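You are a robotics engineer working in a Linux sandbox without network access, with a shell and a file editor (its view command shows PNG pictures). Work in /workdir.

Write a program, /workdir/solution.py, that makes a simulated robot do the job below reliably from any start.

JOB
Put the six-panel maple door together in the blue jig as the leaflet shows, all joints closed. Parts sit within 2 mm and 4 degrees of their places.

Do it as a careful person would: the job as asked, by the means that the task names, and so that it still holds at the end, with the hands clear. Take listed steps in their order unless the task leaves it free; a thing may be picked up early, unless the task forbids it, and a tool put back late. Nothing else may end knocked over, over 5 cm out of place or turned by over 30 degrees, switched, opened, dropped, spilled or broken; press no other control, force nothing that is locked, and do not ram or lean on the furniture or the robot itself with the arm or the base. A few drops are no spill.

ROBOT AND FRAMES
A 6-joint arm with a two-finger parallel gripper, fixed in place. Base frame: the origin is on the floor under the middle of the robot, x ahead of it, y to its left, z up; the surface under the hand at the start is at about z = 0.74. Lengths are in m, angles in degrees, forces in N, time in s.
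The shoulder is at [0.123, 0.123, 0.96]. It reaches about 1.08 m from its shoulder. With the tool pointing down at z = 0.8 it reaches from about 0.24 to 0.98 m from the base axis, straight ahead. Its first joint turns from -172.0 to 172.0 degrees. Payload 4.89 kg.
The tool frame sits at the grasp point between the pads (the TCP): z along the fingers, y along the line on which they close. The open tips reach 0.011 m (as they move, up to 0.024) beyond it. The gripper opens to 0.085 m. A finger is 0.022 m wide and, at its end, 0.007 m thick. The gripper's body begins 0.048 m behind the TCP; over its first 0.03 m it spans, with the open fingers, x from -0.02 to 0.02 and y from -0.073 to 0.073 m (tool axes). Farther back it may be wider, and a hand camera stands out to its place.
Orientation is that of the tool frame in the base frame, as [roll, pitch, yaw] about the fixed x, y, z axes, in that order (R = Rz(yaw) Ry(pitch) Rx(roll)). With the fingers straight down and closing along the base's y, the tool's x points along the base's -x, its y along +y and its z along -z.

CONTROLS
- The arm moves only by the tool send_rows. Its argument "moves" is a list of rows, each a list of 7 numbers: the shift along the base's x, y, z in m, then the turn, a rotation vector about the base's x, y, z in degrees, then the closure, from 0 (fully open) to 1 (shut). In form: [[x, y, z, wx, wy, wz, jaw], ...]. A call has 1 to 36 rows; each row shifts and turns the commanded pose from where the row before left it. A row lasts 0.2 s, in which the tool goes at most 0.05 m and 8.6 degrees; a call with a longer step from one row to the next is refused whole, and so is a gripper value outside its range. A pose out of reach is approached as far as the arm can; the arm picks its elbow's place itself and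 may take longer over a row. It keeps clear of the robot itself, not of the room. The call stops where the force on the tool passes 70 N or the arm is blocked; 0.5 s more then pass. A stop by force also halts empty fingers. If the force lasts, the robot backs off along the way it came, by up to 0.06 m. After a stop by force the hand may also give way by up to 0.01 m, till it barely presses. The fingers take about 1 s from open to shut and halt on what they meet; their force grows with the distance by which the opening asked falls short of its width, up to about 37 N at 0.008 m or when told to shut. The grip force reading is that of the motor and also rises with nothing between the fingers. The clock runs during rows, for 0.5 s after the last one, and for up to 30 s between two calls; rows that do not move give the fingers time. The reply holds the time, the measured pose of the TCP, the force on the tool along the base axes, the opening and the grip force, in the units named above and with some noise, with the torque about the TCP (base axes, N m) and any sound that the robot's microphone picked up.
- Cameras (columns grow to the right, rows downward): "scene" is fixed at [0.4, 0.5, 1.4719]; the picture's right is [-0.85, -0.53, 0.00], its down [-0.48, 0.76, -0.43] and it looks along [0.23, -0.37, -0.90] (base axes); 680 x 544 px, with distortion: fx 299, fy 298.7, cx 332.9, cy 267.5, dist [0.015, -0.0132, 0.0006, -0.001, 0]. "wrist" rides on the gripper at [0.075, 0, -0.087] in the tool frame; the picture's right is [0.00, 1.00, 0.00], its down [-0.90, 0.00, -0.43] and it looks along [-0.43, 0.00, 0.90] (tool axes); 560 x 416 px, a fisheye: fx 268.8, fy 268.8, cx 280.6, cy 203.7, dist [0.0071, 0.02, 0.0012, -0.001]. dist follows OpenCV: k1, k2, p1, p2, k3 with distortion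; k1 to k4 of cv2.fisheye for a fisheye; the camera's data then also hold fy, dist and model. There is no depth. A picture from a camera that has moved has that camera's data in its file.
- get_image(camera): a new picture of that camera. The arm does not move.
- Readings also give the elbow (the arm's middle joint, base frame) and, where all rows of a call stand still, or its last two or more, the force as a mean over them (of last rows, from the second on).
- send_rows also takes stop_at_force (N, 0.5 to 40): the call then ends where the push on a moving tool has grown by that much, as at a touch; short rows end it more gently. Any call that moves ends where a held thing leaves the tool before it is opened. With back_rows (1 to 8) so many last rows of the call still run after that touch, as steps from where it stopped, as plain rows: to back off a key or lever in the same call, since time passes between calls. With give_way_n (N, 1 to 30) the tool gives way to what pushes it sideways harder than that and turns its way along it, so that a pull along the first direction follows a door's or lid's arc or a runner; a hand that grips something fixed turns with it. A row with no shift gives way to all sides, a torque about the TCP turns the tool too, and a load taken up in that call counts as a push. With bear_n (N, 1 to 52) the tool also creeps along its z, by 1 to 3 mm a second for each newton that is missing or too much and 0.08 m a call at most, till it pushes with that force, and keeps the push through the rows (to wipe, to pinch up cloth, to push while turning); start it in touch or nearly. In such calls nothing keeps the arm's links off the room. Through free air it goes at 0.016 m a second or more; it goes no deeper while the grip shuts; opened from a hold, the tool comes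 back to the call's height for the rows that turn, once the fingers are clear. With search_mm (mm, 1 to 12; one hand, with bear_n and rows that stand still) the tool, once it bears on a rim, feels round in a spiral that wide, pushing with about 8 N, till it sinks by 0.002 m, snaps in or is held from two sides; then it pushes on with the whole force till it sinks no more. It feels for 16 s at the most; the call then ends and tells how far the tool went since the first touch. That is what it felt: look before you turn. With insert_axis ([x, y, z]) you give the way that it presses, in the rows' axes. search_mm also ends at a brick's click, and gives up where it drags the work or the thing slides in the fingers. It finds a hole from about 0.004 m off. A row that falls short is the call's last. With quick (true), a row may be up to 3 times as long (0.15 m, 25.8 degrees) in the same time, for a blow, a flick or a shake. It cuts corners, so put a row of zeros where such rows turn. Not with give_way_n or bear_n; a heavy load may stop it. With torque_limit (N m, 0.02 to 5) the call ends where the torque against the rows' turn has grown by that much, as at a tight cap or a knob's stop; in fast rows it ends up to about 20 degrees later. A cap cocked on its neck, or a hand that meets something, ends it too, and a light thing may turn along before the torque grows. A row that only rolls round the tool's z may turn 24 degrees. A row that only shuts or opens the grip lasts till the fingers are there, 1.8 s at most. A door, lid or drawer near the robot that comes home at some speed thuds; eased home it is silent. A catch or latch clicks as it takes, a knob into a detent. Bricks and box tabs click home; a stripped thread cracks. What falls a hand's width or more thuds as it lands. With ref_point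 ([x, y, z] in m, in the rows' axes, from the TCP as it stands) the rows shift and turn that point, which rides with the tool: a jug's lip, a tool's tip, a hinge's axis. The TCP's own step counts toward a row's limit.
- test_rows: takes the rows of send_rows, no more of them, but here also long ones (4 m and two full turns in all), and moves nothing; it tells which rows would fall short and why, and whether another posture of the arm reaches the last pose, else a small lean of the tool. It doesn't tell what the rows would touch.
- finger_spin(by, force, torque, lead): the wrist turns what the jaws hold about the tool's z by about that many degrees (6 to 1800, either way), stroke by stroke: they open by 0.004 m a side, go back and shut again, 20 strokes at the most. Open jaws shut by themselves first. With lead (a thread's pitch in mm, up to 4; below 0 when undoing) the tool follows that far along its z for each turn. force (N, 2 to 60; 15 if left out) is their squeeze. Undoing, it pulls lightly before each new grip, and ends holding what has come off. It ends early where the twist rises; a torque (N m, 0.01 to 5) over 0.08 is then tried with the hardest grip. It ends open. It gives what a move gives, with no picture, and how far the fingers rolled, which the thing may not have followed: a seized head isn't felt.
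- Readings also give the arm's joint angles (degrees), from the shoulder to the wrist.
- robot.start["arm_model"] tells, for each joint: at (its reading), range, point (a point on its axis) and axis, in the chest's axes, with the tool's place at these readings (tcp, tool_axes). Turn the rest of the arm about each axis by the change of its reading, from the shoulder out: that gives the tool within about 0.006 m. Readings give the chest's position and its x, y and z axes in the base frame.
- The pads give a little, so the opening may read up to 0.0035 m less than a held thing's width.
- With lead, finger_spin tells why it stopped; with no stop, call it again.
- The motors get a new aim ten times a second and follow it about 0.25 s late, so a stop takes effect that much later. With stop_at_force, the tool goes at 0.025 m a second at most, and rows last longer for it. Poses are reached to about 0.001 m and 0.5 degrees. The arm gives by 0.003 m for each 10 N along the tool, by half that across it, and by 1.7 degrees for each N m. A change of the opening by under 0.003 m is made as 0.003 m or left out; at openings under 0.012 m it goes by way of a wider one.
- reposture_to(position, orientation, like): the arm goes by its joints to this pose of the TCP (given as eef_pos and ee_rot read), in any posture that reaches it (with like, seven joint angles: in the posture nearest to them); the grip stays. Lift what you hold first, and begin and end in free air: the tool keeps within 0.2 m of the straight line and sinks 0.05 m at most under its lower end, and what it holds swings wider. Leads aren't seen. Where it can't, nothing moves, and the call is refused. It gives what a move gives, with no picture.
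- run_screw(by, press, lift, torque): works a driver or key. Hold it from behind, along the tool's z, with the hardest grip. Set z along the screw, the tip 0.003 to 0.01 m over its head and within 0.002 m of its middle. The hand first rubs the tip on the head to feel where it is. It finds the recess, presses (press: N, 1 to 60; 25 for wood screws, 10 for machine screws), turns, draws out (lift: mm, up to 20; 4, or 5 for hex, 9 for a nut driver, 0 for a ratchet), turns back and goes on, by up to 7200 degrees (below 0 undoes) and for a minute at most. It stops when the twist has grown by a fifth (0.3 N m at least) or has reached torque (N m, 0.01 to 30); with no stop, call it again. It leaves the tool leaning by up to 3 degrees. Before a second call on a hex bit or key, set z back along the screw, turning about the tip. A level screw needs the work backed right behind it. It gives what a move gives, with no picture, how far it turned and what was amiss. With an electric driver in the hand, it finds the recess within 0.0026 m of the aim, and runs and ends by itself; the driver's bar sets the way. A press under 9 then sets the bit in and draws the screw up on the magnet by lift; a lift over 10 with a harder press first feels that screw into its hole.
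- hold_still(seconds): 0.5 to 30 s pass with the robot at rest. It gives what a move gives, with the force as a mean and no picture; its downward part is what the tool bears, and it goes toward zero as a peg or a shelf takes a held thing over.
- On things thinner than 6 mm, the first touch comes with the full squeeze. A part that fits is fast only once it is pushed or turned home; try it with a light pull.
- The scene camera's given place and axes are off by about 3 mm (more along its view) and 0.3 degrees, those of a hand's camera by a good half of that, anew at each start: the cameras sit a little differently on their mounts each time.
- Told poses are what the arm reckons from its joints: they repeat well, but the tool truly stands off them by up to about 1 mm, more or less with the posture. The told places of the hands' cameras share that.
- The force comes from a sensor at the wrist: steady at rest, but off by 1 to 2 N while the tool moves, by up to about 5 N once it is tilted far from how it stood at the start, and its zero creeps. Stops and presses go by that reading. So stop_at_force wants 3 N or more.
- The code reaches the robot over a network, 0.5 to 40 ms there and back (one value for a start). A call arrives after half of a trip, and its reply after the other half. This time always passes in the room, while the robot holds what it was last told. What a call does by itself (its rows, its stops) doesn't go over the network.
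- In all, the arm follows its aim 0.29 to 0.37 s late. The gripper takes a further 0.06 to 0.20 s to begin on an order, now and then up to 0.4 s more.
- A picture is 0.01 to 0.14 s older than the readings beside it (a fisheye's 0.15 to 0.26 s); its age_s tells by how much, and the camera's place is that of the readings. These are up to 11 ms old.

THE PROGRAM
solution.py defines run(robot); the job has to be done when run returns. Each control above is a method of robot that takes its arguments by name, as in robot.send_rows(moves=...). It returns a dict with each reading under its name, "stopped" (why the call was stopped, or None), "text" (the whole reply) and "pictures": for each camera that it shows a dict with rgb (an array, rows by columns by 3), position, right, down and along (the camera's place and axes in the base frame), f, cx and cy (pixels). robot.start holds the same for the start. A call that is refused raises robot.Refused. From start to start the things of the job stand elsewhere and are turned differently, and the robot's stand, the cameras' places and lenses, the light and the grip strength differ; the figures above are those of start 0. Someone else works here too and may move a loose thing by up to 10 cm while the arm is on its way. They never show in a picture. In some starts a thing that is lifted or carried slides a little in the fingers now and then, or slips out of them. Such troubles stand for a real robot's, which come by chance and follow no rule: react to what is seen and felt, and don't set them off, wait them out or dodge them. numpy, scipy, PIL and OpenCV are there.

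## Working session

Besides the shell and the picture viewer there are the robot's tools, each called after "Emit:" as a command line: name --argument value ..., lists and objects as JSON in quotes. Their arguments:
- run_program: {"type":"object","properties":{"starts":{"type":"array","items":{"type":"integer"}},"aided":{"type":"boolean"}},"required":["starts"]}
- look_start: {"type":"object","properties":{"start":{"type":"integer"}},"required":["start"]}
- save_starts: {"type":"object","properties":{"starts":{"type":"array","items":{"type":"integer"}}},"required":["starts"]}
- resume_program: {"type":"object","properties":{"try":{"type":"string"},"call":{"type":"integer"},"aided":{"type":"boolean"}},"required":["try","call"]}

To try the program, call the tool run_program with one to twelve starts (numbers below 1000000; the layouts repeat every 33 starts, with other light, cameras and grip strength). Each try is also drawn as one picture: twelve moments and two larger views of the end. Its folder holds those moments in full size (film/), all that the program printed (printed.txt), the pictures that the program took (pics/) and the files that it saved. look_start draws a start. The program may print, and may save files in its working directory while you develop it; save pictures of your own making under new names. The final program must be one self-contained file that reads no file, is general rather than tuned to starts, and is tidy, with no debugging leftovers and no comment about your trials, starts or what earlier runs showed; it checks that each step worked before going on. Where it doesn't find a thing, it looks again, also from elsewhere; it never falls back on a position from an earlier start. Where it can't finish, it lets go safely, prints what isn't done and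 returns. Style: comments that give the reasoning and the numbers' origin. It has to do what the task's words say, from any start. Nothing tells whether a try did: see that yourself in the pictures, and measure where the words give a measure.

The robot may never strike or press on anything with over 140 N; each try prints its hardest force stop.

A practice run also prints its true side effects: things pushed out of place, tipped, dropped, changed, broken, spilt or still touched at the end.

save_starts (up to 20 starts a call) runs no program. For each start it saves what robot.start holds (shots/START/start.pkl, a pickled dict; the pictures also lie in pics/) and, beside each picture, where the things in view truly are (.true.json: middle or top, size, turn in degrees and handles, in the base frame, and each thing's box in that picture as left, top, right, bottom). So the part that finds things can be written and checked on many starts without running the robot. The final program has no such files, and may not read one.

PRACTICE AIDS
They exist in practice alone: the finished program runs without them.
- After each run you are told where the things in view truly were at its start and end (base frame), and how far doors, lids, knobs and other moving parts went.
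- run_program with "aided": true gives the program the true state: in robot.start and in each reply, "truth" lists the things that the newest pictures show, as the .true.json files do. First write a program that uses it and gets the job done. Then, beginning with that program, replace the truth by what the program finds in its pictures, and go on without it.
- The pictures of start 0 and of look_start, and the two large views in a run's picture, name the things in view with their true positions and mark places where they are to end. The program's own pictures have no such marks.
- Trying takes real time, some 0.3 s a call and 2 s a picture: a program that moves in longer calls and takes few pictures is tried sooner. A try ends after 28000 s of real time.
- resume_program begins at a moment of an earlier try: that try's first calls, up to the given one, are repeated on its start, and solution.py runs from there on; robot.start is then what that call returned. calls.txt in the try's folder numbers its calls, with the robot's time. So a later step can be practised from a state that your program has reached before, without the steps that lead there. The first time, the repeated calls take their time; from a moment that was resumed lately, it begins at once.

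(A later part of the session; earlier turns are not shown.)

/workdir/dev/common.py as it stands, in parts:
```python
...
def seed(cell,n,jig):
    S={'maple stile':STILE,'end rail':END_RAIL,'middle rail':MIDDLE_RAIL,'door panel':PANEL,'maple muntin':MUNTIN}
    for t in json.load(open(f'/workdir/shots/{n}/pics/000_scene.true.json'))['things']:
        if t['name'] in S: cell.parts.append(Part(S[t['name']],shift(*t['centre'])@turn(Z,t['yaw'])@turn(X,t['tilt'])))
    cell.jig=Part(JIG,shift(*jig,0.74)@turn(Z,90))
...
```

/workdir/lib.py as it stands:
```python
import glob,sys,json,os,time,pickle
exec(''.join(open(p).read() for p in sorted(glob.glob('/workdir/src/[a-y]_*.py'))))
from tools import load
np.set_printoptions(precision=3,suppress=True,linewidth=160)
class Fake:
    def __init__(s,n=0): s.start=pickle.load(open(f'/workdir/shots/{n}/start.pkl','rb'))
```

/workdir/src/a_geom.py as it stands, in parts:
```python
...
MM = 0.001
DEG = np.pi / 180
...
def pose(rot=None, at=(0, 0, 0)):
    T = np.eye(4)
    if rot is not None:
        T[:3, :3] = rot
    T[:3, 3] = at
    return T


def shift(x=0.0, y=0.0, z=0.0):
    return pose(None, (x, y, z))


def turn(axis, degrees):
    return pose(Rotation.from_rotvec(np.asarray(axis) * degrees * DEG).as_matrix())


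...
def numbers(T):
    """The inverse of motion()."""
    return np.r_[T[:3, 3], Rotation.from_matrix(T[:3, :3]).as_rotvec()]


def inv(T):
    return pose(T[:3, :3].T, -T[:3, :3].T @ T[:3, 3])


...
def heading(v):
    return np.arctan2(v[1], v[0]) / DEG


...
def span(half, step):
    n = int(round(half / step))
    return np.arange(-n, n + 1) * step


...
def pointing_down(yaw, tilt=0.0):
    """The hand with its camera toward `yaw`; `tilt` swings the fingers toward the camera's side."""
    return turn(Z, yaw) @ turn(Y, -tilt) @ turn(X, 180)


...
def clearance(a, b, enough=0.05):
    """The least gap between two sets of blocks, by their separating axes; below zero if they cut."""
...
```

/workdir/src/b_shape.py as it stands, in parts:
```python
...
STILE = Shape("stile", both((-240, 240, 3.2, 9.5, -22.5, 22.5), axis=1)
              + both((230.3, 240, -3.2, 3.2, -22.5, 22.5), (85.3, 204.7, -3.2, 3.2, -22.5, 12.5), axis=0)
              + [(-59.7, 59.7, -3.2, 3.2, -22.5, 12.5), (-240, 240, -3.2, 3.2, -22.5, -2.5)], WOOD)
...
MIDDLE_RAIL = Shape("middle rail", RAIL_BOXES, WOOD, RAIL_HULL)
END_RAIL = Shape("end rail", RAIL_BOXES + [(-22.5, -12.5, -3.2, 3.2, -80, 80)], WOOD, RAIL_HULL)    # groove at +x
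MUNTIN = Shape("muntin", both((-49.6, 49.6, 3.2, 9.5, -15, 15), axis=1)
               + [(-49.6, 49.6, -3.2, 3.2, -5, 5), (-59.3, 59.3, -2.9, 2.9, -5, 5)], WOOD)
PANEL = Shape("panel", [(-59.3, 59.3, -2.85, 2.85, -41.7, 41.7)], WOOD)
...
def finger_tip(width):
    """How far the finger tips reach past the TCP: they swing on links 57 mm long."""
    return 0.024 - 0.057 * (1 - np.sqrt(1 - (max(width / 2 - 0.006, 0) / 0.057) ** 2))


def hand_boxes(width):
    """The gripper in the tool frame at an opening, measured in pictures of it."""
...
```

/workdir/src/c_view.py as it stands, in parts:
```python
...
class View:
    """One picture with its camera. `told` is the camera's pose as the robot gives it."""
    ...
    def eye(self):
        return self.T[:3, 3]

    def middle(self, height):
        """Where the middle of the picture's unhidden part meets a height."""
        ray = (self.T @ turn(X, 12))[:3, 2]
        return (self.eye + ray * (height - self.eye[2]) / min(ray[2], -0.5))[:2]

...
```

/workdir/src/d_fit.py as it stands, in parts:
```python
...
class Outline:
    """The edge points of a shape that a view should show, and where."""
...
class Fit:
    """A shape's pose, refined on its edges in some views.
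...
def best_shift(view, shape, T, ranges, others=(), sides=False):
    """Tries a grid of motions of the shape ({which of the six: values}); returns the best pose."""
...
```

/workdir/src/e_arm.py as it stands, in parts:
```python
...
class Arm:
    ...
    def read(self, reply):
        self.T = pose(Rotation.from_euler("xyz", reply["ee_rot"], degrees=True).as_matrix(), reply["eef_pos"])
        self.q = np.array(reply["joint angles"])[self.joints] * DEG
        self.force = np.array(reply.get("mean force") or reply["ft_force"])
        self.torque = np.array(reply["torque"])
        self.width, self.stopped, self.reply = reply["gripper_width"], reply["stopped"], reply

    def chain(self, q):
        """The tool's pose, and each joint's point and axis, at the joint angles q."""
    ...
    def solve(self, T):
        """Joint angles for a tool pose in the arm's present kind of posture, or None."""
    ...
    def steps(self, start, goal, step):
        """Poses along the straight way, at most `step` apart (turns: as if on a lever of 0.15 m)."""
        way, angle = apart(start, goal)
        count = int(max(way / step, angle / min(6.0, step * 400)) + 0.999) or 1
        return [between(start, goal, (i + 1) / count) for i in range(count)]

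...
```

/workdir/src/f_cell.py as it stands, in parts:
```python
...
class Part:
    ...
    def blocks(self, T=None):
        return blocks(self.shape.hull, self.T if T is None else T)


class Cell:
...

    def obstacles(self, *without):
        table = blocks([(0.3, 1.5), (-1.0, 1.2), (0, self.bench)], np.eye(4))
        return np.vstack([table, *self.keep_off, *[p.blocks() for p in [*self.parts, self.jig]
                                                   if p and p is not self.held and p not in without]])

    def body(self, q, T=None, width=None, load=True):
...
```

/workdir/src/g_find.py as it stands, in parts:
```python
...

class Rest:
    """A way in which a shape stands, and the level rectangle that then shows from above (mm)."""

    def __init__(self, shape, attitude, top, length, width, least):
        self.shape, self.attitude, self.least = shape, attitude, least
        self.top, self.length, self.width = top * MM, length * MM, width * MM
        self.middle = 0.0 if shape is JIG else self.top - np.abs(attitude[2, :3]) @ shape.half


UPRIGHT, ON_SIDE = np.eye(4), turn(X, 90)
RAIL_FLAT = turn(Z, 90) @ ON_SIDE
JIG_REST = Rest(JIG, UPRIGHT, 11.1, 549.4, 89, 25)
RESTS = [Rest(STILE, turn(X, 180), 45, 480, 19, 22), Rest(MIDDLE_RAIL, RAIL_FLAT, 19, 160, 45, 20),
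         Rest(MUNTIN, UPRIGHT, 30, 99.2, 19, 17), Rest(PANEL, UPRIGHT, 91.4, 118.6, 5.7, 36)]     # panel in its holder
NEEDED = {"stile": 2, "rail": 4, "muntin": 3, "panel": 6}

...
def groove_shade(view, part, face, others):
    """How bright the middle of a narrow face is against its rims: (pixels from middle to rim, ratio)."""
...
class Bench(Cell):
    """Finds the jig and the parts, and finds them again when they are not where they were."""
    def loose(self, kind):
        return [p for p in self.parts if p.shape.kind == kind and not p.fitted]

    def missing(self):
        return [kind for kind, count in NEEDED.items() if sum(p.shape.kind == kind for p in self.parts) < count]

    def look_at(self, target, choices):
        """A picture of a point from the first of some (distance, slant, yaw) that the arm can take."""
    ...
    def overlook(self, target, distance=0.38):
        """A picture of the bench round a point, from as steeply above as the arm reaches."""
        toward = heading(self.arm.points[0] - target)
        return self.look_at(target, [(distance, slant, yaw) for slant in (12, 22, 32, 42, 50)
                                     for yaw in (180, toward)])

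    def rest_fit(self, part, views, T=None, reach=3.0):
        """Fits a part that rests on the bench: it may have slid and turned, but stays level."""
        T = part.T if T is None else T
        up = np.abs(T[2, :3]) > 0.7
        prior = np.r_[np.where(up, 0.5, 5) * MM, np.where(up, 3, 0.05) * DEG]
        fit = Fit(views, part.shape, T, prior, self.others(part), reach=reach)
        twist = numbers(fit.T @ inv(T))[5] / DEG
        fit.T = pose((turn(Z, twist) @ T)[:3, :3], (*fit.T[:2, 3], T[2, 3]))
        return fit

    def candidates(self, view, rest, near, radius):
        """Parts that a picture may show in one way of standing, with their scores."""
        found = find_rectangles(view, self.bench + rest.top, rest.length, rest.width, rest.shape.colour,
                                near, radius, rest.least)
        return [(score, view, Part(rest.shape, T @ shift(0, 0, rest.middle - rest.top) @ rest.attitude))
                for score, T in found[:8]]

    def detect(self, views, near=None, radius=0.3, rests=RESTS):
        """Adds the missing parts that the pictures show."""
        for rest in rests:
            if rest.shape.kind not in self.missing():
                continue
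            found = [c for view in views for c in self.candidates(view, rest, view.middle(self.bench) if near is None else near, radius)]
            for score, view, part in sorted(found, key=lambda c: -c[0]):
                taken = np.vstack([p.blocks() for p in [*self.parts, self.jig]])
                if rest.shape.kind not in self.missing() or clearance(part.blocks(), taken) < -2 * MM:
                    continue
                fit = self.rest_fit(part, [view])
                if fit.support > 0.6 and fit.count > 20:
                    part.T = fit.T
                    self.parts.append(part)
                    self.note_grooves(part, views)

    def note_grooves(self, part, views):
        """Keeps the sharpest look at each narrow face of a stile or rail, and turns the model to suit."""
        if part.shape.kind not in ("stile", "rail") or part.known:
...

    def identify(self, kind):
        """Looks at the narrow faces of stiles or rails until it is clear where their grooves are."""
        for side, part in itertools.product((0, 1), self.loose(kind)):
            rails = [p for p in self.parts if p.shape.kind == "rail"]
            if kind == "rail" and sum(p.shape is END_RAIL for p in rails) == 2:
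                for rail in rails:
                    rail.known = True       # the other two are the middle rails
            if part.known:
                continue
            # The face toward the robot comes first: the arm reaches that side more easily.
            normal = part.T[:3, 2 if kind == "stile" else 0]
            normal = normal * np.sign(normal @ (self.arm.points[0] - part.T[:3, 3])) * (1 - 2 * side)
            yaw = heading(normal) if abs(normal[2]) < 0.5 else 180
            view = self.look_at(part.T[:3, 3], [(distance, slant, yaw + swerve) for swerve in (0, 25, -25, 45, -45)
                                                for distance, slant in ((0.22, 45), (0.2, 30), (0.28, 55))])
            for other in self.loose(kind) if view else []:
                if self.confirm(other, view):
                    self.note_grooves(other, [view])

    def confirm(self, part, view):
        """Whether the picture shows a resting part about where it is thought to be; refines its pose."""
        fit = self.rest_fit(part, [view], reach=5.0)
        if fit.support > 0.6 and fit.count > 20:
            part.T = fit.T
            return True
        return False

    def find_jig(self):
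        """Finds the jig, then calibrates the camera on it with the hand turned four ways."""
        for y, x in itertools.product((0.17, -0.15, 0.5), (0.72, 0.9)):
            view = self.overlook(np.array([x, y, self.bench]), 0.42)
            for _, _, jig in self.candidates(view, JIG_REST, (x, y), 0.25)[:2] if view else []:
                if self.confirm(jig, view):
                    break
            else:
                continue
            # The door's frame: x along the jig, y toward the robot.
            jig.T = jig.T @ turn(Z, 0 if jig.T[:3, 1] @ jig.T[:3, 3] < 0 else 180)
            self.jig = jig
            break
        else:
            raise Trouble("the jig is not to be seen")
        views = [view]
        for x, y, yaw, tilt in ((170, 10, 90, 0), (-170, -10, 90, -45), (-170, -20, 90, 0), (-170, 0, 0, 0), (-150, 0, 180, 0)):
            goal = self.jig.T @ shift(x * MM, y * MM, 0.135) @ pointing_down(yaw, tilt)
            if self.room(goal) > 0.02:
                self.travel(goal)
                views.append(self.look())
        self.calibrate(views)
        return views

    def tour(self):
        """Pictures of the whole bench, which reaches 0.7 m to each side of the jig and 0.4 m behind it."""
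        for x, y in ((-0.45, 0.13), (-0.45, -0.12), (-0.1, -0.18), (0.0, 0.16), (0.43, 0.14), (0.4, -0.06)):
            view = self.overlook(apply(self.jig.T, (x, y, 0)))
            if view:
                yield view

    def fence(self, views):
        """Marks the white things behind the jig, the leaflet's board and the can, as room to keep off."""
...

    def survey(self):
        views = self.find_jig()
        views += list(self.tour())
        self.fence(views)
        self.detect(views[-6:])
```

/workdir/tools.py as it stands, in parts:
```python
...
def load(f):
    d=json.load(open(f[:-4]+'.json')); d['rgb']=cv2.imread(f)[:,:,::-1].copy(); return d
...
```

```bash
cd /workdir && python3 - <<'EOF'
import re
s=open('src/g_find.py').read()
old=s[s.index("    def rest_fit(self"):s.index("    def candidates(self")]
new='''    def rest_fit(self, part, view, slack=0.0):
        """Fits a resting part, which stays level. It may be up to `slack` from where it is thought to be."""
        T, others = part.T, self.others(part)
        up = np.abs(T[2, :3]) > 0.7
        if slack:
            ranges = {axis: span(slack, 1.5 * MM) for axis in np.flatnonzero(~up)}
            ranges[3 + up.argmax()] = span(4.0, 1.5) * MM / part.shape.half.max()
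            T = best_shift(view, part.shape, T, ranges, others)
        prior = np.r_[np.where(up, 0.5, 5) * MM, np.where(up, 3, 0.05) * DEG]
        fit = Fit([view], part.shape, T, prior, others, reach=4.0)
        twist = numbers(fit.T @ inv(T))[5] / DEG
        fit.T = pose((turn(Z, twist) @ T)[:3, :3], (*fit.T[:2, 3], T[2, 3]))
        return fit

    def confirm(self, part, view, slack=6 * MM):
        """Whether the picture shows a resting part about where it is thought to be; refines its pose."""
        fit = self.rest_fit(part, view, slack)
        if fit.support > 0.6 and fit.count > 20:
            part.T = fit.T
            return True
        return False

'''
s=s.replace(old,new)
old=s[s.index("    def confirm(self, part, view):\n"):s.index("    def find_jig(self)")]
s=s.replace(old,'')
old=s[s.index("                fit = self.rest_fit(part, [view])\n"):s.index("    def identify(self")]
new='''                # One rim of a grooved face and the lit side below it can pass for the whole face.
                if self.confirm(part, view, 14 * MM) and clearance(part.blocks(), taken) > -2 * MM:
                    self.parts.append(part)
                    self.note_grooves(part, views)

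    def note_grooves(self, part, views):
        """Keeps the sharpest look at each narrow face of a stile or rail, and turns the model to suit."""
        if part.known:
            return
        faces = (Z, -Z) if part.shape is STILE else (X, -X)
        for view, (index, face) in itertools.product(views, enumerate(faces)):
            part.shades[index] = max(part.shades[index], groove_shade(view, part, face, self.others(part)))
        # From about three pixels on, a groove shows as a line far darker than its rims.
        grooved = [None if pixels < 3.3 else ratio < 0.8 for pixels, ratio in part.shades]
        settled = [p.shape for p in self.parts if p.known]
        one_groove = part.shape is STILE or False in grooved or settled.count(MIDDLE_RAIL) == 2
        if one_groove and grooved != [None, None]:
            part.known = True
            if grooved[0] is False or (grooved[0] is None and grooved[1]):
                part.T = part.T @ turn(X if part.shape is STILE else Z, 180)
            if part.shape is MIDDLE_RAIL:
                part.shape = END_RAIL
        elif part.shape is MIDDLE_RAIL and (grooved == [True, True] or settled.count(END_RAIL) == 2):
            part.known = True

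'''
s=s.replace(old,new)
old=s[s.index("    def identify(self"):s.index("    def find_jig(self)")]
new='''    def identify(self, kind):
        """Looks at the narrow faces of stiles or rails until it is clear where their grooves are."""
        # The outer rails and the faces toward the robot come first: that is the least way to go.
        parts = self.loose(kind)
        centre = np.mean([p.T[:3, 3] for p in parts], 0)
        for side, part in itertools.product((1, -1), sorted(parts, key=lambda p: -np.linalg.norm(p.T[:3, 3] - centre))):
            self.note_grooves(part, [])
            if part.known:
                continue
            normal = part.T[:3, 2 if kind == "stile" else 0]
            normal = normal * np.sign(normal @ (self.arm.points[0] - part.T[:3, 3])) * side
            yaw = heading(normal) if abs(normal[2]) < 0.5 else 180
            view = self.look_at(part.T[:3, 3], [(distance, slant, yaw + swerve) for swerve in (0, 25, -25, 45, -45)
                                                for distance, slant in ((0.22, 45), (0.2, 30), (0.28, 55))])
            for other in parts if view else []:
                if self.confirm(other, view):
                    self.note_grooves(other, [view])
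                elif other is part:
                    raise Mislaid(part)
        for part in parts:
            self.note_grooves(part, [])

'''
s=s.replace(old,new)
s=s.replace('''class Rest:''','''class Mislaid(Trouble):
    """A loose part is not where it was last seen."""

    def __init__(self, part, why="is not where it was"):
        super().__init__(f"a {part.shape.kind} {why}")
        self.part = part


class Rest:''')
s=s.replace("if self.confirm(jig, view):","if self.confirm(jig, view, 0):")
old=s[s.index("    def survey(self)"):]
new='''    def survey(self):
        self.find_jig()
        views = list(self.tour())
        self.fence(views)
        self.detect(views)

    def review(self, view):
        """Refines the loose parts that a picture shows well, and forgets those that aren't there."""
        for part in [p for p in self.parts if not p.fitted]:
            whole = len(Outline(view, part.shape, part.T).uv)
            shown = len(Outline(view, part.shape, part.T, self.others(part), within=0.48).uv)
            if shown > max(40, 0.7 * whole) and not self.confirm(part, view):
                self.parts.remove(part)

    def search(self, near):
        """Looks for the missing parts round a point, then on the whole bench."""
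        for view in itertools.chain([self.overlook(near, 0.32)], self.tour()):
            if view:
                self.review(view)
                self.detect([view])
            if not self.missing():
                return
'''
s=s.replace(old,new)
s=s.replace('''                    self.parts.append(part)
                    self.note_grooves(part, views)
''','''                    self.parts.append(part)
                    self.note_grooves(part, views)
                    if rest is IN_HOLDER:       # its share of the holder, which is 90 mm wide and 24 high
                        self.keep_off.append(blocks([(-0.046, 0.046), (-0.021, 0.021), (-0.05, -0.025)], part.T))
''')
s=s.replace('''RESTS = [Rest(STILE, turn(X, 180), 45, 480, 19, 22), Rest(MIDDLE_RAIL, RAIL_FLAT, 19, 160, 45, 20),
         Rest(MUNTIN, UPRIGHT, 30, 99.2, 19, 17), Rest(PANEL, UPRIGHT, 91.4, 118.6, 5.7, 36)]     # panel in its holder
''','''IN_HOLDER = Rest(PANEL, UPRIGHT, 91.4, 118.6, 5.7, 36)
RESTS = [Rest(STILE, turn(X, 180), 45, 480, 19, 22), Rest(MIDDLE_RAIL, RAIL_FLAT, 19, 160, 45, 20), IN_HOLDER,
         Rest(MUNTIN, UPRIGHT, 30, 99.2, 19, 15)]
''')
open('src/g_find.py','w').write(s)
EOF
python3 t_det.py 1 2 3 4 9 14 17 19 | cut -c1-150 | grep -E "missing|muntin"; python3 t_det.py 1 | cut -c1-150
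```

```text
1 missing [] 4.7 keep [array([1.08, 0.34, 0.84, 0.19, 0.1 , 0.16]), array([ 1.13, -0.45,  0.81,  0.08,  0.08,  0.07]), array([ 0.77, -0.24,  0.75,  0.
  muntin       [976.   15.8 756. ] yaw 65.9 known True [0. 1. 0. 1.] | maple muntin [-0.14 -0.07  0.99][ 0.    0.   -0.15]
  muntin       [ 937.8 -284.1  756. ] yaw 129.3 known True [0. 1. 0. 1.] | maple muntin [0.72 0.95 0.99][ 0.    0.   -0.68]
  muntin       [ 649.1 -380.   756. ] yaw 56.3 known True [0. 1. 0. 1.] | maple muntin [ 1.36 -0.17  0.99][  -0.     -0.   -179.72]
2 missing [] 4.3 keep [array([1.1 , 0.61, 0.84, 0.24, 0.1 , 0.16]), array([ 1.12, -0.34,  0.81,  0.08,  0.08,  0.07]), array([ 0.76, -0.15,  0.75,  0.
  muntin       [ 624.4 -294.1  755. ] yaw 59.4 known True [0. 1. 0. 1.] | maple muntin [-0.41  0.42 -0.02][0.   0.   0.36]
  muntin       [1072.2  141.7  755. ] yaw 150.4 known True [0. 1. 0. 1.] | maple muntin [ 1.9   0.29 -0.02][0.   0.   0.36]
  muntin       [ 845.  -251.3  755. ] yaw 171.1 known True [0. 1. 0. 1.] | maple muntin [ 0.9   0.46 -0.02][0.   0.   0.12]
3 missing [] 4.3 keep [array([1.07, 0.65, 0.84, 0.25, 0.1 , 0.16]), array([ 1.13, -0.34,  0.81,  0.08,  0.08,  0.07]), array([ 0.76, -0.11,  0.75,  0.
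  muntin       [ 819.9 -299.3  755.6] yaw 48.6 known True [0. 1. 0. 1.] | maple muntin [-0.4  -1.48  0.64][ 0.    0.   -0.38]
  muntin       [ 583.2 -287.3  755.6] yaw 136.2 known True [0. 1. 0. 1.] | maple muntin [-1.08  0.8   0.64][0.   0.   0.16]
  muntin       [996.7 128.  755.6] yaw 166.4 known True [0. 1. 0. 1.] | maple muntin [-0.05 -1.02  0.64][  -0.     -0.   -179.57]
4 missing [] 4.2 keep [array([0.96, 0.43, 0.84, 0.24, 0.1 , 0.16]), array([ 1.04, -0.44,  0.81,  0.08,  0.08,  0.07]), array([ 0.61, -0.23,  0.75,  0.
  muntin       [ 720.2 -435.8  755. ] yaw 108.2 known True [0. 1. 0. 1.] | maple muntin [-0.08  0.26 -0.05][  -0.     -0.   -179.85]
  muntin       [ 871.7 -152.5  755. ] yaw 58.7 known True [0. 1. 0. 1.] | maple muntin [-0.25 -0.48 -0.05][  0.     0.   179.66]
  muntin       [ 610.7 -397.2  755. ] yaw 15.4 known True [0. 1. 0. 1.] | maple muntin [-0.84 -0.6  -0.05][  -0.     -0.   -179.57]
9 missing [] 4.4 keep [array([1.  , 0.57, 0.84, 0.24, 0.1 , 0.16]), array([ 1.02, -0.4 ,  0.81,  0.08,  0.08,  0.07]), array([ 0.67, -0.16,  0.75,  0.
  muntin       [981.  155.3 755.2] yaw 117.2 known True [0. 1. 0. 1.]
  muntin       [ 814.7 -184.4  755.2] yaw 8.7 known True [0. 1. 0. 1.]
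  muntin       [ 713.1 -348.9  755.2] yaw 128.6 known True [0. 1. 0. 1.]
14 missing [] 4.5 keep [array([1.13, 0.51, 0.84, 0.25, 0.1 , 0.16]), array([ 1.13, -0.44,  0.81,  0.08,  0.08,  0.07]), array([ 0.62, -0.23,  0.75,  0
  muntin       [ 967.7 -196.7  753.9] yaw 75.9 known True [0. 1. 0. 1.] | maple muntin [ 0.05 -1.33 -1.08][  0.     0.   179.87]
  muntin       [900.2 101.6 753.9] yaw 30.0 known True [0. 1. 0. 1.] | maple muntin [-0.94  0.07 -1.08][ 0.    0.   -0.05]
  muntin       [ 725.6 -437.1  753.9] yaw 137.8 known True [0. 1. 0. 1.] | maple muntin [-0.22 -0.3  -1.08][  0.     0.   179.81]
17 missing [] 4.2 keep [array([0.99, 0.57, 0.84, 0.25, 0.1 , 0.16]), array([ 1.09, -0.45,  0.81,  0.07,  0.08,  0.07]), array([ 0.63, -0.27,  0.75,  0
  muntin       [ 575.  -419.5  754.5] yaw 96.0 known True [0. 1. 0. 1.]
  muntin       [ 843.2 -350.5  754.5] yaw 26.5 known True [0. 1. 0. 1.]
  muntin       [876.3 -45.8 754.5] yaw 99.1 known True [0. 1. 0. 1.]
19 missing ['panel'] 4.4 keep [array([1.2 , 0.35, 0.84, 0.23, 0.1 , 0.16]), array([ 1.17, -0.49,  0.81,  0.08,  0.08,  0.07]), array([ 0.85, -0.32,  0
  muntin       [749.1  -3.9 755.3] yaw 87.4 known True [0. 1. 0. 1.]
  muntin       [1063.2 -244.3  755.3] yaw 102.0 known True [0. 1. 0. 1.]
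  muntin       [ 673.9 -483.4  755.3] yaw 28.8 known True [0. 1. 0. 1.]
1 missing [] 5.0 keep [array([1.08, 0.34, 0.84, 0.19, 0.1 , 0.16]), array([ 1.13, -0.45,  0.81,  0.08,  0.08,  0.07]), array([ 0.77, -0.24,  0.75,  0.
  stile        [556.4 139.1 763.5] yaw 92.5 known True [0.   1.   5.12 1.  ] | maple stile [ 0.93 -0.41 -1.49][  0.    -0.   179.54]
  stile        [656.7 144.5 763.5] yaw 94.9 known True [0.   1.   4.62 0.48] | maple stile [-0.55 -0.66  1.49][-0.    0.   -0.14]
  middle rail  [744.8 565.6 750.5] yaw 90.0 known False [1.69 1.14 0.   1.  ] | middle rail [-0.25  1.49 -0.56][   0.   -179.97   -0.  ]
  middle rail  [825.7 596.4 750.5] yaw 78.5 known False [2.12 1.08 0.   1.  ] | end rail [-0.34  1.49 -0.34][   0.   -179.45   -0.  ]
  middle rail  [676.  593.5 750.5] yaw 88.1 known False [0. 1. 0. 1.] | middle rail [-0.04  1.49 -0.53][  -0.   -179.92   -0.  ]
  middle rail  [585.8 595.  750.5] yaw 82.3 known False [0.   1.   2.32 0.64] | end rail [ 0.62  1.49 -1.13][  -0.   -179.72   -0.  ]
  panel        [ 771.8 -237.6  790.7] yaw 79.4 known True [0. 1. 0. 1.] | door panel [-0.39 -0.24  0.69][  -0.     -0.   -179.63]
  panel        [ 613.8 -209.   790.7] yaw 79.4 known True [0. 1. 0. 1.] | door panel [ 1.22 -0.98  0.69][  -0.     -0.   -179.63]
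  panel        [ 653.  -216.3  790.7] yaw 79.4 known True [0. 1. 0. 1.] | door panel [ 1.47 -0.68  0.69][  -0.     -0.   -179.62]
  panel        [ 692.1 -224.1  790.7] yaw 79.3 known True [0. 1. 0. 1.] | door panel [ 1.27 -0.7   0.69][  -0.     -0.   -179.69]
  panel        [ 574.8 -200.8  790.7] yaw 79.4 known True [0. 1. 0. 1.] | door panel [ 0.82 -0.08  0.69][  -0.     -0.   -179.61]
  panel        [ 731.2 -231.4  790.7] yaw 79.4 known True [0. 1. 0. 1.] | door panel [ 1.75 -1.5   0.69][  -0.     -0.   -179.64]
  muntin       [976.   15.8 756. ] yaw 65.9 known True [0. 1. 0. 1.] | maple muntin [-0.14 -0.07  0.99][ 0.    0.   -0.15]
  muntin       [ 937.8 -284.1  756. ] yaw 129.3 known True [0. 1. 0. 1.] | maple muntin [0.72 0.95 0.99][ 0.    0.   -0.68]
  muntin       [ 649.1 -380.   756. ] yaw 56.3 known True [0. 1. 0. 1.] | maple muntin [ 1.36 -0.17  0.99][  -0.     -0.   -179.72]
```

```bash
cd /workdir && cat > src/h_plan.py <<'EOF'


# ---------------------------------------------------------------- the door, and ways to hold its parts

class Slot:
    """A part's place in the door, in mm from the jig's origin.

    `catches` are the heights above that place at which the part's lower edge has to find its way
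    into something. `attitudes` are the turns of the shape that are right there.
    """

    def __init__(self, name, shape, x, z, catches, attitudes):
        self.name, self.shape, self.attitudes = name, shape, attitudes
        self.at, self.catches = shift(x * MM, 0, z * MM), np.array(catches) * MM
        self.part = None


def leaflet():
    """The leaflet's steps, each a list of places. The heights add up from the jig's plate at 12.1 mm."""
    same, over, end_for_end, about = np.eye(4), turn(X, 180), turn(Y, 180), turn(Z, 180)
    any_way, bays = [same, over, end_for_end, about], (-145, 0, 145)
    return [[Slot("lower stile", STILE, 0, 34.6, [25.4], [same, about])],
            [Slot("right end rail", END_RAIL, -217.5, 137.1, [24], [same, over]),      # grooves face inward
             *[Slot("middle rail", MIDDLE_RAIL, x, 137.1, [24], any_way) for x in (-72.5, 72.5)],
             Slot("left end rail", END_RAIL, 217.5, 137.1, [24], [about, end_for_end])],
            [Slot("lower panel", PANEL, x, 88.8, [194, 170, 10], any_way) for x in bays],
            [Slot("muntin", MUNTIN, x, 135.5, [120.5, 96.6, 86.6, 10], any_way) for x in bays],
            [Slot("upper panel", PANEL, x, 182.2, [100.5, 76.6, 10], any_way) for x in bays],
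            [Slot("top stile", STILE, 0, 239.6, [24, 14, 6.8], [over, end_for_end])]]


def finger_drop(width, tilt):
    """How far the lowest corner of a finger lies below the TCP when the hand tilts."""
    return finger_tip(width) * np.cos(tilt * DEG) + 0.011 * abs(np.sin(tilt * DEG))


def grasps(shape):
    """Poses of the hand on a part in the door (door's axes, from the part's middle), with costs."""
    found = []
    if shape.kind == "rail":
        # A rail is taken lying flat with the hand tilted along it, and stood up by a quarter turn: the
        # hand then leans toward the robot, and its camera sees the lower tenon.
        for lean, up in itertools.product((45, 37, 53, 30, 60, 70), (20, 0, 40, 60)):
            depth = -7 * MM + finger_drop(0.045, 90 - lean)         # the tips stay 2.5 mm off the bench
            found.append((abs(lean - 45) / 15 + abs(up - 20) / 30, shift(0, depth, up * MM) @ pointing_down(90, -lean)))
    else:
        # The others are taken by their faces from above. Deep between the rails the hand must tilt to
        # get its camera clear of them. A stile is heavy enough to swivel unless held in the middle.
        tilts = (0, 10, 15, 22, 30, 40, -10, -20, -30, -40)
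        offsets = (0,) if shape is STILE else (0, 10, 20, 28, 36, -10, -20, -30)
        for yaw, tilt, offset, depth in itertools.product((0, 180), tilts, offsets, (25, 19, 14)):
            height = shape.half[2] - depth * MM + finger_drop(2 * shape.half[1], tilt)
            # The offset is that of the finger tips, toward the camera's side.
            tool = shift(offset * MM - finger_tip(0) * np.sin(tilt * DEG), 0, height) @ pointing_down(0, tilt)
            found.append((abs(tilt) / 20 + abs(offset) / 25 + (25 - depth) / 10, turn(Z, yaw) @ tool))
    return sorted(found, key=lambda grasp: grasp[0])


def thickness(shape, grip):
    """A shape's size between the pads, for a pose of the tool in its frame."""
    return 2 * shape.half[np.abs(grip[:3, 1]).argmax()]


class Plan:
    """One way to take a part: the tool's pose in the part's frame and the opening; for a place in the
    door, also the part's attitude there."""

    def __init__(self, cost, part, grip, opening, slot=None, attitude=None):
        self.cost, self.part, self.grip, self.opening = cost, part, grip, opening
        self.slot, self.attitude = slot, attitude


class Planner(Bench):
    """Chooses which part to take next, and how."""

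    def __init__(self, robot):
        super().__init__(robot)
        self.steps = leaflet()

    def strain(self, poses, width, things):
        """The cost of the hand's passing through some poses: low with room to spare; infinite if it can't."""
        gap, cost, slab = 0.01, 0.0, self.slab()
        for T in poses:
            q = self.arm.solve(T)
            if q is None:
                return np.inf
            body = self.body(q, T, width, load=False)
            gap = min(gap, clearance(body, things, 0.01), 10 * clearance(body, slab, 0.01) - 0.008)
            if gap < 2 * MM:
                return np.inf
            # Near a straight elbow or the wrist's dead point, small moves of the tool are large ones of the joints.
            cost = max(cost, (28 * DEG - q[2]) / (10 * DEG), (0.5 - np.sin(q[4])) / 0.15)
        return cost + max(0.0, 7 * MM - gap) / (2 * MM)

    def way_in(self, part, grip, T=None):
        """The cost of coming down on a part from above (at T, if it is to stand there), and the best opening."""
        T = part.T if T is None else T
        poses = [shift(0, 0, up) @ T @ grip for up in (0, 0.03, HOVER)]
        things = np.vstack([self.obstacles(part)[1:], part.blocks(T)])
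        best = np.inf, None
        for margin in (9, 7, 5, 3.5):
            opening = thickness(part.shape, grip) + 2 * margin * MM
            best = min(best, (self.strain(poses, opening, things), opening), key=lambda option: option[0])
            if best[0] == 0 or self.arm.solve(poses[0]) is None:
                break
        return best

    def ways_home(self, slot, planned=()):
        """The grasps with which a part can be put in a place, and their costs, the best first."""
        things = np.vstack([self.obstacles()[1:], *planned])
        for cost, G in grasps(slot.shape):
            home = self.jig.T @ slot.at @ G
            poses = [shift(0, 0, up) @ home for up in (0, slot.catches[0] / 2, slot.catches[0] + ABOVE)]
            cost += self.strain(poses, thickness(slot.shape, G) + 2 * RELEASE, things)
            if cost < np.inf:
                yield cost, G

    def best_plan(self, part, slot, ways, T=None, bound=np.inf):
        """The cheapest way to take a part straight to a place, if there is one under the bound."""
        T, best = part.T if T is None else T, None
        for (cost, G), attitude in itertools.product(ways, slot.attitudes):
            grip = inv(attitude) @ G
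            tool = T @ grip
            if cost < bound and tool[2, 2] < -0.3 and abs(tool[2, 1]) < 0.1:       # from above, with the pads upright
                more, opening = self.way_in(part, grip, T)
                if cost + more < bound:
                    best = Plan(cost + more, part, grip, opening, slot, attitude)
                    bound = best.cost
        return best

    def choose(self, slots):
        """The cheapest plan for any of some places, or None."""
        best = None
        for slot in slots:
            ways = sorted(self.ways_home(slot), key=lambda way: way[0])
            for part in self.loose(slot.shape.kind):
                if part.shape is slot.shape and part.known:
                    best = self.best_plan(part, slot, ways, bound=best.cost if best else np.inf) or best
        return best
EOF
python3 - <<'EOF'
s=open('/workdir/src/f_cell.py').read()
s=s.replace('''    def obstacles(self, *without):
        table = blocks([(0.3, 1.5), (-1.0, 1.2), (0, self.bench)], np.eye(4))
        return np.vstack([table, *self.keep_off, *[p.blocks() for p in [*self.parts, self.jig]
                                                   if p and p is not self.held and p not in without]])
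''','''    def slab(self):
        """A block for the bench, larger than the arm's reach."""
        return blocks([(0.3, 1.5), (-1.0, 1.2), (0, self.bench)], np.eye(4))

    def obstacles(self, *without):
        """Blocks round everything but the load: first the bench, then what stands on it."""
        return np.vstack([self.slab(), *self.keep_off, *[p.blocks() for p in [*self.parts, self.jig]
                                                         if p and p is not self.held and p not in without]])
''')
open('/workdir/src/f_cell.py','w').write(s)
s=open('/workdir/src/h_plan.py').read()
s=s.replace('''class Slot:''','''HOVER = 0.06        # the hand's height over a grasp for the last look at the part
ABOVE = 0.025       # a part's height over the door when it arrives there
RELEASE = 0.007     # each finger's way back from a part that is let go


class Slot:''',1)
open('/workdir/src/h_plan.py','w').write(s)
EOF
cat > t_plan.py <<'EOF'
from lib import *
exec(open('dev/common.py').read())
JIGS={0:(0.74,0.15)}
def jig_of(S):
    f=f'runs/015_start{S}/views.pkl'
    if os.path.exists(f): return tuple(pickle.load(open(f,'rb'))[2][:2,3])
    if S in JIGS: return JIGS[S]
    c=Bench(Fake(S)); v=View(Fake(S).start['pictures']['scene'])
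    r=c.candidates(v,JIG_REST,(0.76,0.17),0.2)
    return tuple(np.round(r[0][2].T[:2,3],2))
def make(S):
    c=Planner(Fake(S)); seed(c,S,jig_of(S))
    for p in c.parts:
        p.known=True
        if p.shape is PANEL: c.keep_off.append(blocks([(-0.046, 0.046), (-0.021, 0.021), (-0.05, -0.025)], p.T))
    return c
def desc(pl):
    G=pl.attitude@pl.grip
    return f"{pl.slot.name}@{pl.slot.at[0,3]*1e3:.0f} c{pl.cost:.1f} G{np.round(G[:3,3]*1e3)} z{np.round(G[:3,2],2)} o{pl.opening*1e3:.0f} from {np.round(pl.part.T[:2,3],2)}"
if __name__=='__main__':
  for S in map(int,sys.argv[2:]):
    c=make(S); print('start',S,c.jig.T[:2,3]); t=time.time()
    for step in c.steps:
        while True:
            slots=[s for s in step if not s.part]
            if not slots: break
            pl=c.choose(slots)
            if pl is None:
                s=slots[0]; p=[p for p in c.loose(s.shape.kind) if p.shape is s.shape][0]
                print('   NONE',s.name,np.round(p.T[:2,3],3),round(heading(p.T[:3,np.argmax(p.shape.half)])))
                p.T=c.jig.T@s.at@s.attitudes[0]; p.fitted=True; s.part=p; continue
            if sys.argv[1]=='v' or pl.cost>3.5: print('  ',desc(pl))
            pl.part.T=c.jig.T@pl.slot.at@pl.attitude; pl.part.fitted=True; pl.slot.part=pl.part
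    print('   time',round(time.time()-t,1))
EOF
python3 t_plan.py v 0
```

```text
start 0 [0.74 0.15]
   lower stile@0 c0.0 G[ 0.  0. 21.] z[ 0. -0. -1.] o37 from [0.65 0.19]
   middle rail@-72 c0.1 G[ 0. 16. 20.] z[-0.   -0.71 -0.71] o63 from [0.63 0.6 ]
   left end rail@218 c0.1 G[-0. 16. 20.] z[-0.   -0.71 -0.71] o63 from [0.51 0.56]
   middle rail@72 c1.7 G[ 0. 17. 20.] z[-0.   -0.87 -0.5 ] o59 from [0.7  0.58]
   NONE right end rail [0.77 0.56] -92
   NONE lower panel [ 0.53 -0.21] -90
   NONE lower panel [ 0.57 -0.21] -90
   NONE lower panel [ 0.61 -0.21] -90
   muntin@145 c2.0 G[ 0.  0. 25.] z[ 0. -0. -1.] o37 from [ 0.94 -0.15]
   muntin@-145 c2.0 G[ 0.  0. 25.] z[ 0. -0. -1.] o37 from [ 0.59 -0.34]
   muntin@0 c2.1 G[ 0.  0. 25.] z[ 0. -0. -1.] o37 from [ 0.76 -0.36]
   upper panel@-145 c0.0 G[ 0.  0. 41.] z[ 0. -0. -1.] o24 from [ 0.65 -0.22]
   upper panel@0 c0.0 G[ 0.  0. 41.] z[ 0. -0. -1.] o24 from [ 0.69 -0.22]
   upper panel@145 c0.0 G[ 0.  0. 41.] z[ 0. -0. -1.] o24 from [ 0.73 -0.22]
   top stile@0 c0.0 G[ 0. -0. 21.] z[ 0. -0. -1.] o37 from [0.52 0.19]
   time 19.7
```

```bash
cd /workdir && cat > t_plan2.py <<'EOF'
from t_plan import *
c=make(0)
for s in c.steps[0]+c.steps[1]:
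    print(s.name,[(round(x,1),np.round(G[:3,2],2),round(G[2,3]*1e3)) for x,G in list(c.ways_home(s))[:4]])
    if s.name=='right end rail':
        for cost,G in grasps(s.shape)[:6]:
            home=c.jig.T@s.at@G
            for up in (0,0.049):
                q=c.arm.solve(shift(0,0,up)@home); print('   ',None if q is None else (np.round(q/DEG),clearance(c.body(q,shift(0,0,up)@home,0.059),c.obstacles())))
        p=[p for p in c.parts if p.shape is END_RAIL][1]
        for cost,G in grasps(s.shape)[:6]:
          for A in s.attitudes:
            g=inv(A)@G; T=p.T@g
            if T[2,2]<-.3: print('  pick',T[:3,2],c.way_in(p,g),c.arm.solve(T))
    p=[p for p in c.loose(s.shape.kind) if p.shape is s.shape][0]
    p.T=c.jig.T@s.at@s.attitudes[0]; p.fitted=True
s=c.steps[2][1]; things=c.obstacles()
for depth in (25,19,14,10):
  print('depth',depth)
  for tilt in (0,5,10,15,20,25,30):
    row=[]
    for off in (0,10,20,25,28,31,34,38,42):
        h=PANEL.half[2]-depth*MM+finger_drop(0.0057,tilt)
        G=shift(off*MM-finger_tip(0)*np.sin(tilt*DEG),0,h)@pointing_down(0,tilt)
        row.append(clearance(blocks(hand_boxes(0.0197),c.jig.T@s.at@G),things)*1e3)
    print(tilt,np.round(row,1))
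EOF
python3 t_plan2.py
```

```text
lower stile [(0.0, array([ 0., -0., -1.]), 21), (0.0, array([ 0.,  0., -1.]), 21), (0.5, array([ 0.17, -0.  , -0.98]), 23), (0.5, array([-0.17, -0.  , -0.98]), 23)]
right end rail [(0.0, array([-0.  , -0.71, -0.71]), 20), (0.5, array([-0. , -0.6, -0.8]), 20), (0.5, array([-0. , -0.8, -0.6]), 20), (0.7, array([-0.  , -0.71, -0.71]), 0)]
    (array([-23.,  28., 120., 191.,  74., -17.]), 0.05)
    (array([-23.,  22., 119., 184.,  74., -17.]), 0.05)
    (array([-22.,  26., 116., 177.,  77., -18.]), 0.05)
    (array([-22.,  20., 115., 170.,  77., -18.]), 0.05)
    (array([-25.,  32., 123., 205.,  71., -15.]), 0.05)
    (array([-25.,  25., 122., 198.,  71., -15.]), 0.05)
    (array([-23.,  31., 121., 194.,  74., -17.]), 0.05)
    (array([-23.,  24., 120., 187.,  74., -17.]), 0.05)
    (array([-23.,  26., 120., 188.,  74., -17.]), 0.05)
    (array([-23.,  20., 118., 180.,  74., -17.]), 0.05)
    (array([-21.,  25., 112., 165.,  80., -19.]), 0.05)
    (array([-21.,  20., 110., 158.,  80., -19.]), 0.05)
  pick [ 0.02  0.71 -0.71] (np.float64(0.9209103034052879), np.float64(0.059)) [0.32 1.12 1.11 2.56 0.84 2.05]
  pick [ 0.03  0.8  -0.6 ] (inf, None) [0.29 1.16 1.13 2.69 0.71 2.08]
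  pick [ 0.02  0.6  -0.8 ] (np.float64(0.9149421172047674), np.float64(0.059)) [0.35 1.1  1.06 2.44 0.98 2.04]
  pick [ 0.02  0.71 -0.71] (np.float64(0.5721276900898732), np.float64(0.059)) [0.34 1.15 1.05 2.55 0.85 2.08]
  pick [ 0.02  0.71 -0.71] (np.float64(0.9999999999999875), np.float64(0.055)) [0.29 1.1  1.15 2.56 0.84 2.02]
  pick [ 0.03  0.87 -0.5 ] (inf, None) [0.27 1.21 1.12 2.81 0.6  2.13]
middle rail [(0.0, array([-0.  , -0.71, -0.71]), 20), (0.5, array([-0. , -0.6, -0.8]), 20), (0.5, array([-0. , -0.8, -0.6]), 20), (0.7, array([-0.  , -0.71, -0.71]), 0)]
middle rail [(0.0, array([-0.  , -0.71, -0.71]), 20), (0.5, array([-0. , -0.6, -0.8]), 20), (0.5, array([-0. , -0.8, -0.6]), 20), (0.7, array([-0.  , -0.71, -0.71]), 0)]
left end rail [(0.0, array([-0.  , -0.71, -0.71]), 20), (0.5, array([-0. , -0.6, -0.8]), 20), (0.5, array([-0. , -0.8, -0.6]), 20), (0.7, array([-0.  , -0.71, -0.71]), 0)]
depth 25
0 [-15.9 -10.9  -8.9  -8.9  -8.9  -8.9  -8.9  -8.9 -11.5]
5 [-15.9 -15.9 -12.4  -8.9  -8.9  -8.9  -8.9  -8.9  -8.9]
10 [-19.  -15.  -14.2 -14.2 -14.2 -12.3  -9.3  -5.8  -6.5]
15 [-23.9 -21.6 -15.5 -10.7  -9.9  -9.9  -9.9  -9.9  -9.9]
20 [-26.2 -28.  -26.1 -21.4 -18.6 -15.8 -12.9  -9.2  -6.6]
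25 [-25.6 -29.8 -35.  -32.2 -29.5 -26.8 -24.1 -20.4 -16.8]
30 [-29.2 -31.1 -33.7 -35.5 -35.5 -35.5 -35.3 -31.6 -27.6]
depth 19
0 [-15.9 -10.9  -7.6  -7.6  -7.6  -7.6  -7.6  -7.6 -11.5]
5 [-12.9 -13.5 -11.9  -6.9  -3.9  -3.6  -3.9  -4.1  -5.2]
10 [-18.   -9.8  -8.2  -8.2  -8.2  -8.2  -8.2  -4.4  -0.6]
15 [-23.9 -20.1 -14.   -9.1  -6.3  -3.9  -3.9  -3.9  -3.9]
20 [-22.  -26.1 -22.  -19.4 -16.5 -13.7 -10.9  -7.1  -3.4]
25 [-20.1 -28.9 -29.  -29.  -27.  -24.3 -21.5 -17.9 -14.3]
30 [-26.2 -25.9 -32.2 -35.5 -35.5 -34.9 -32.3 -28.8 -25.4]
depth 14
0 [-14.6 -10.9  -2.6  -2.6  -2.6  -2.6  -3.5  -7.5 -11.5]
5 [-7.9 -8.5 -8.5 -6.4 -3.5 -0.5  0.4 -1.2 -5.2]
10 [-17.1  -7.3  -3.2  -3.2  -3.2  -3.2  -3.2  -3.2   0.4]
15 [-23.9 -18.8 -10.6  -7.9  -5.   -2.1   0.8   1.1   0.3]
20 [-17.  -26.1 -20.8 -17.  -14.8 -12.   -9.2  -5.4  -1.7]
25 [-18.9 -24.  -28.8 -25.6 -24.  -22.1 -19.4 -15.8 -12.2]
30 [-23.7 -22.2 -31.7 -31.7 -31.7 -31.7 -29.8 -26.3 -22.9]
depth 10
0 [-10.6 -10.6  -0.9   1.4   1.4  -0.5  -3.5  -7.5 -11.5]
5 [-5.6 -4.5 -4.5 -4.5 -3.1 -0.1  0.4 -1.2 -5.2]
10 [-16.4  -6.6  -0.8   0.8   0.8   0.8   0.8   0.4   0.4]
15 [-23.9 -17.8  -8.1  -6.6  -3.9  -1.    1.9   1.4   0.3]
20 [-16.1 -26.1 -19.7 -15.  -13.  -10.6  -7.8  -4.1  -0.3]
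25 [-18.5 -20.  -28.8 -25.6 -22.6 -20.  -17.7 -14.1 -10.5]
30 [-21.7 -22.2 -27.7 -27.7 -28.9 -28.5 -27.7 -24.3 -20.9]
```

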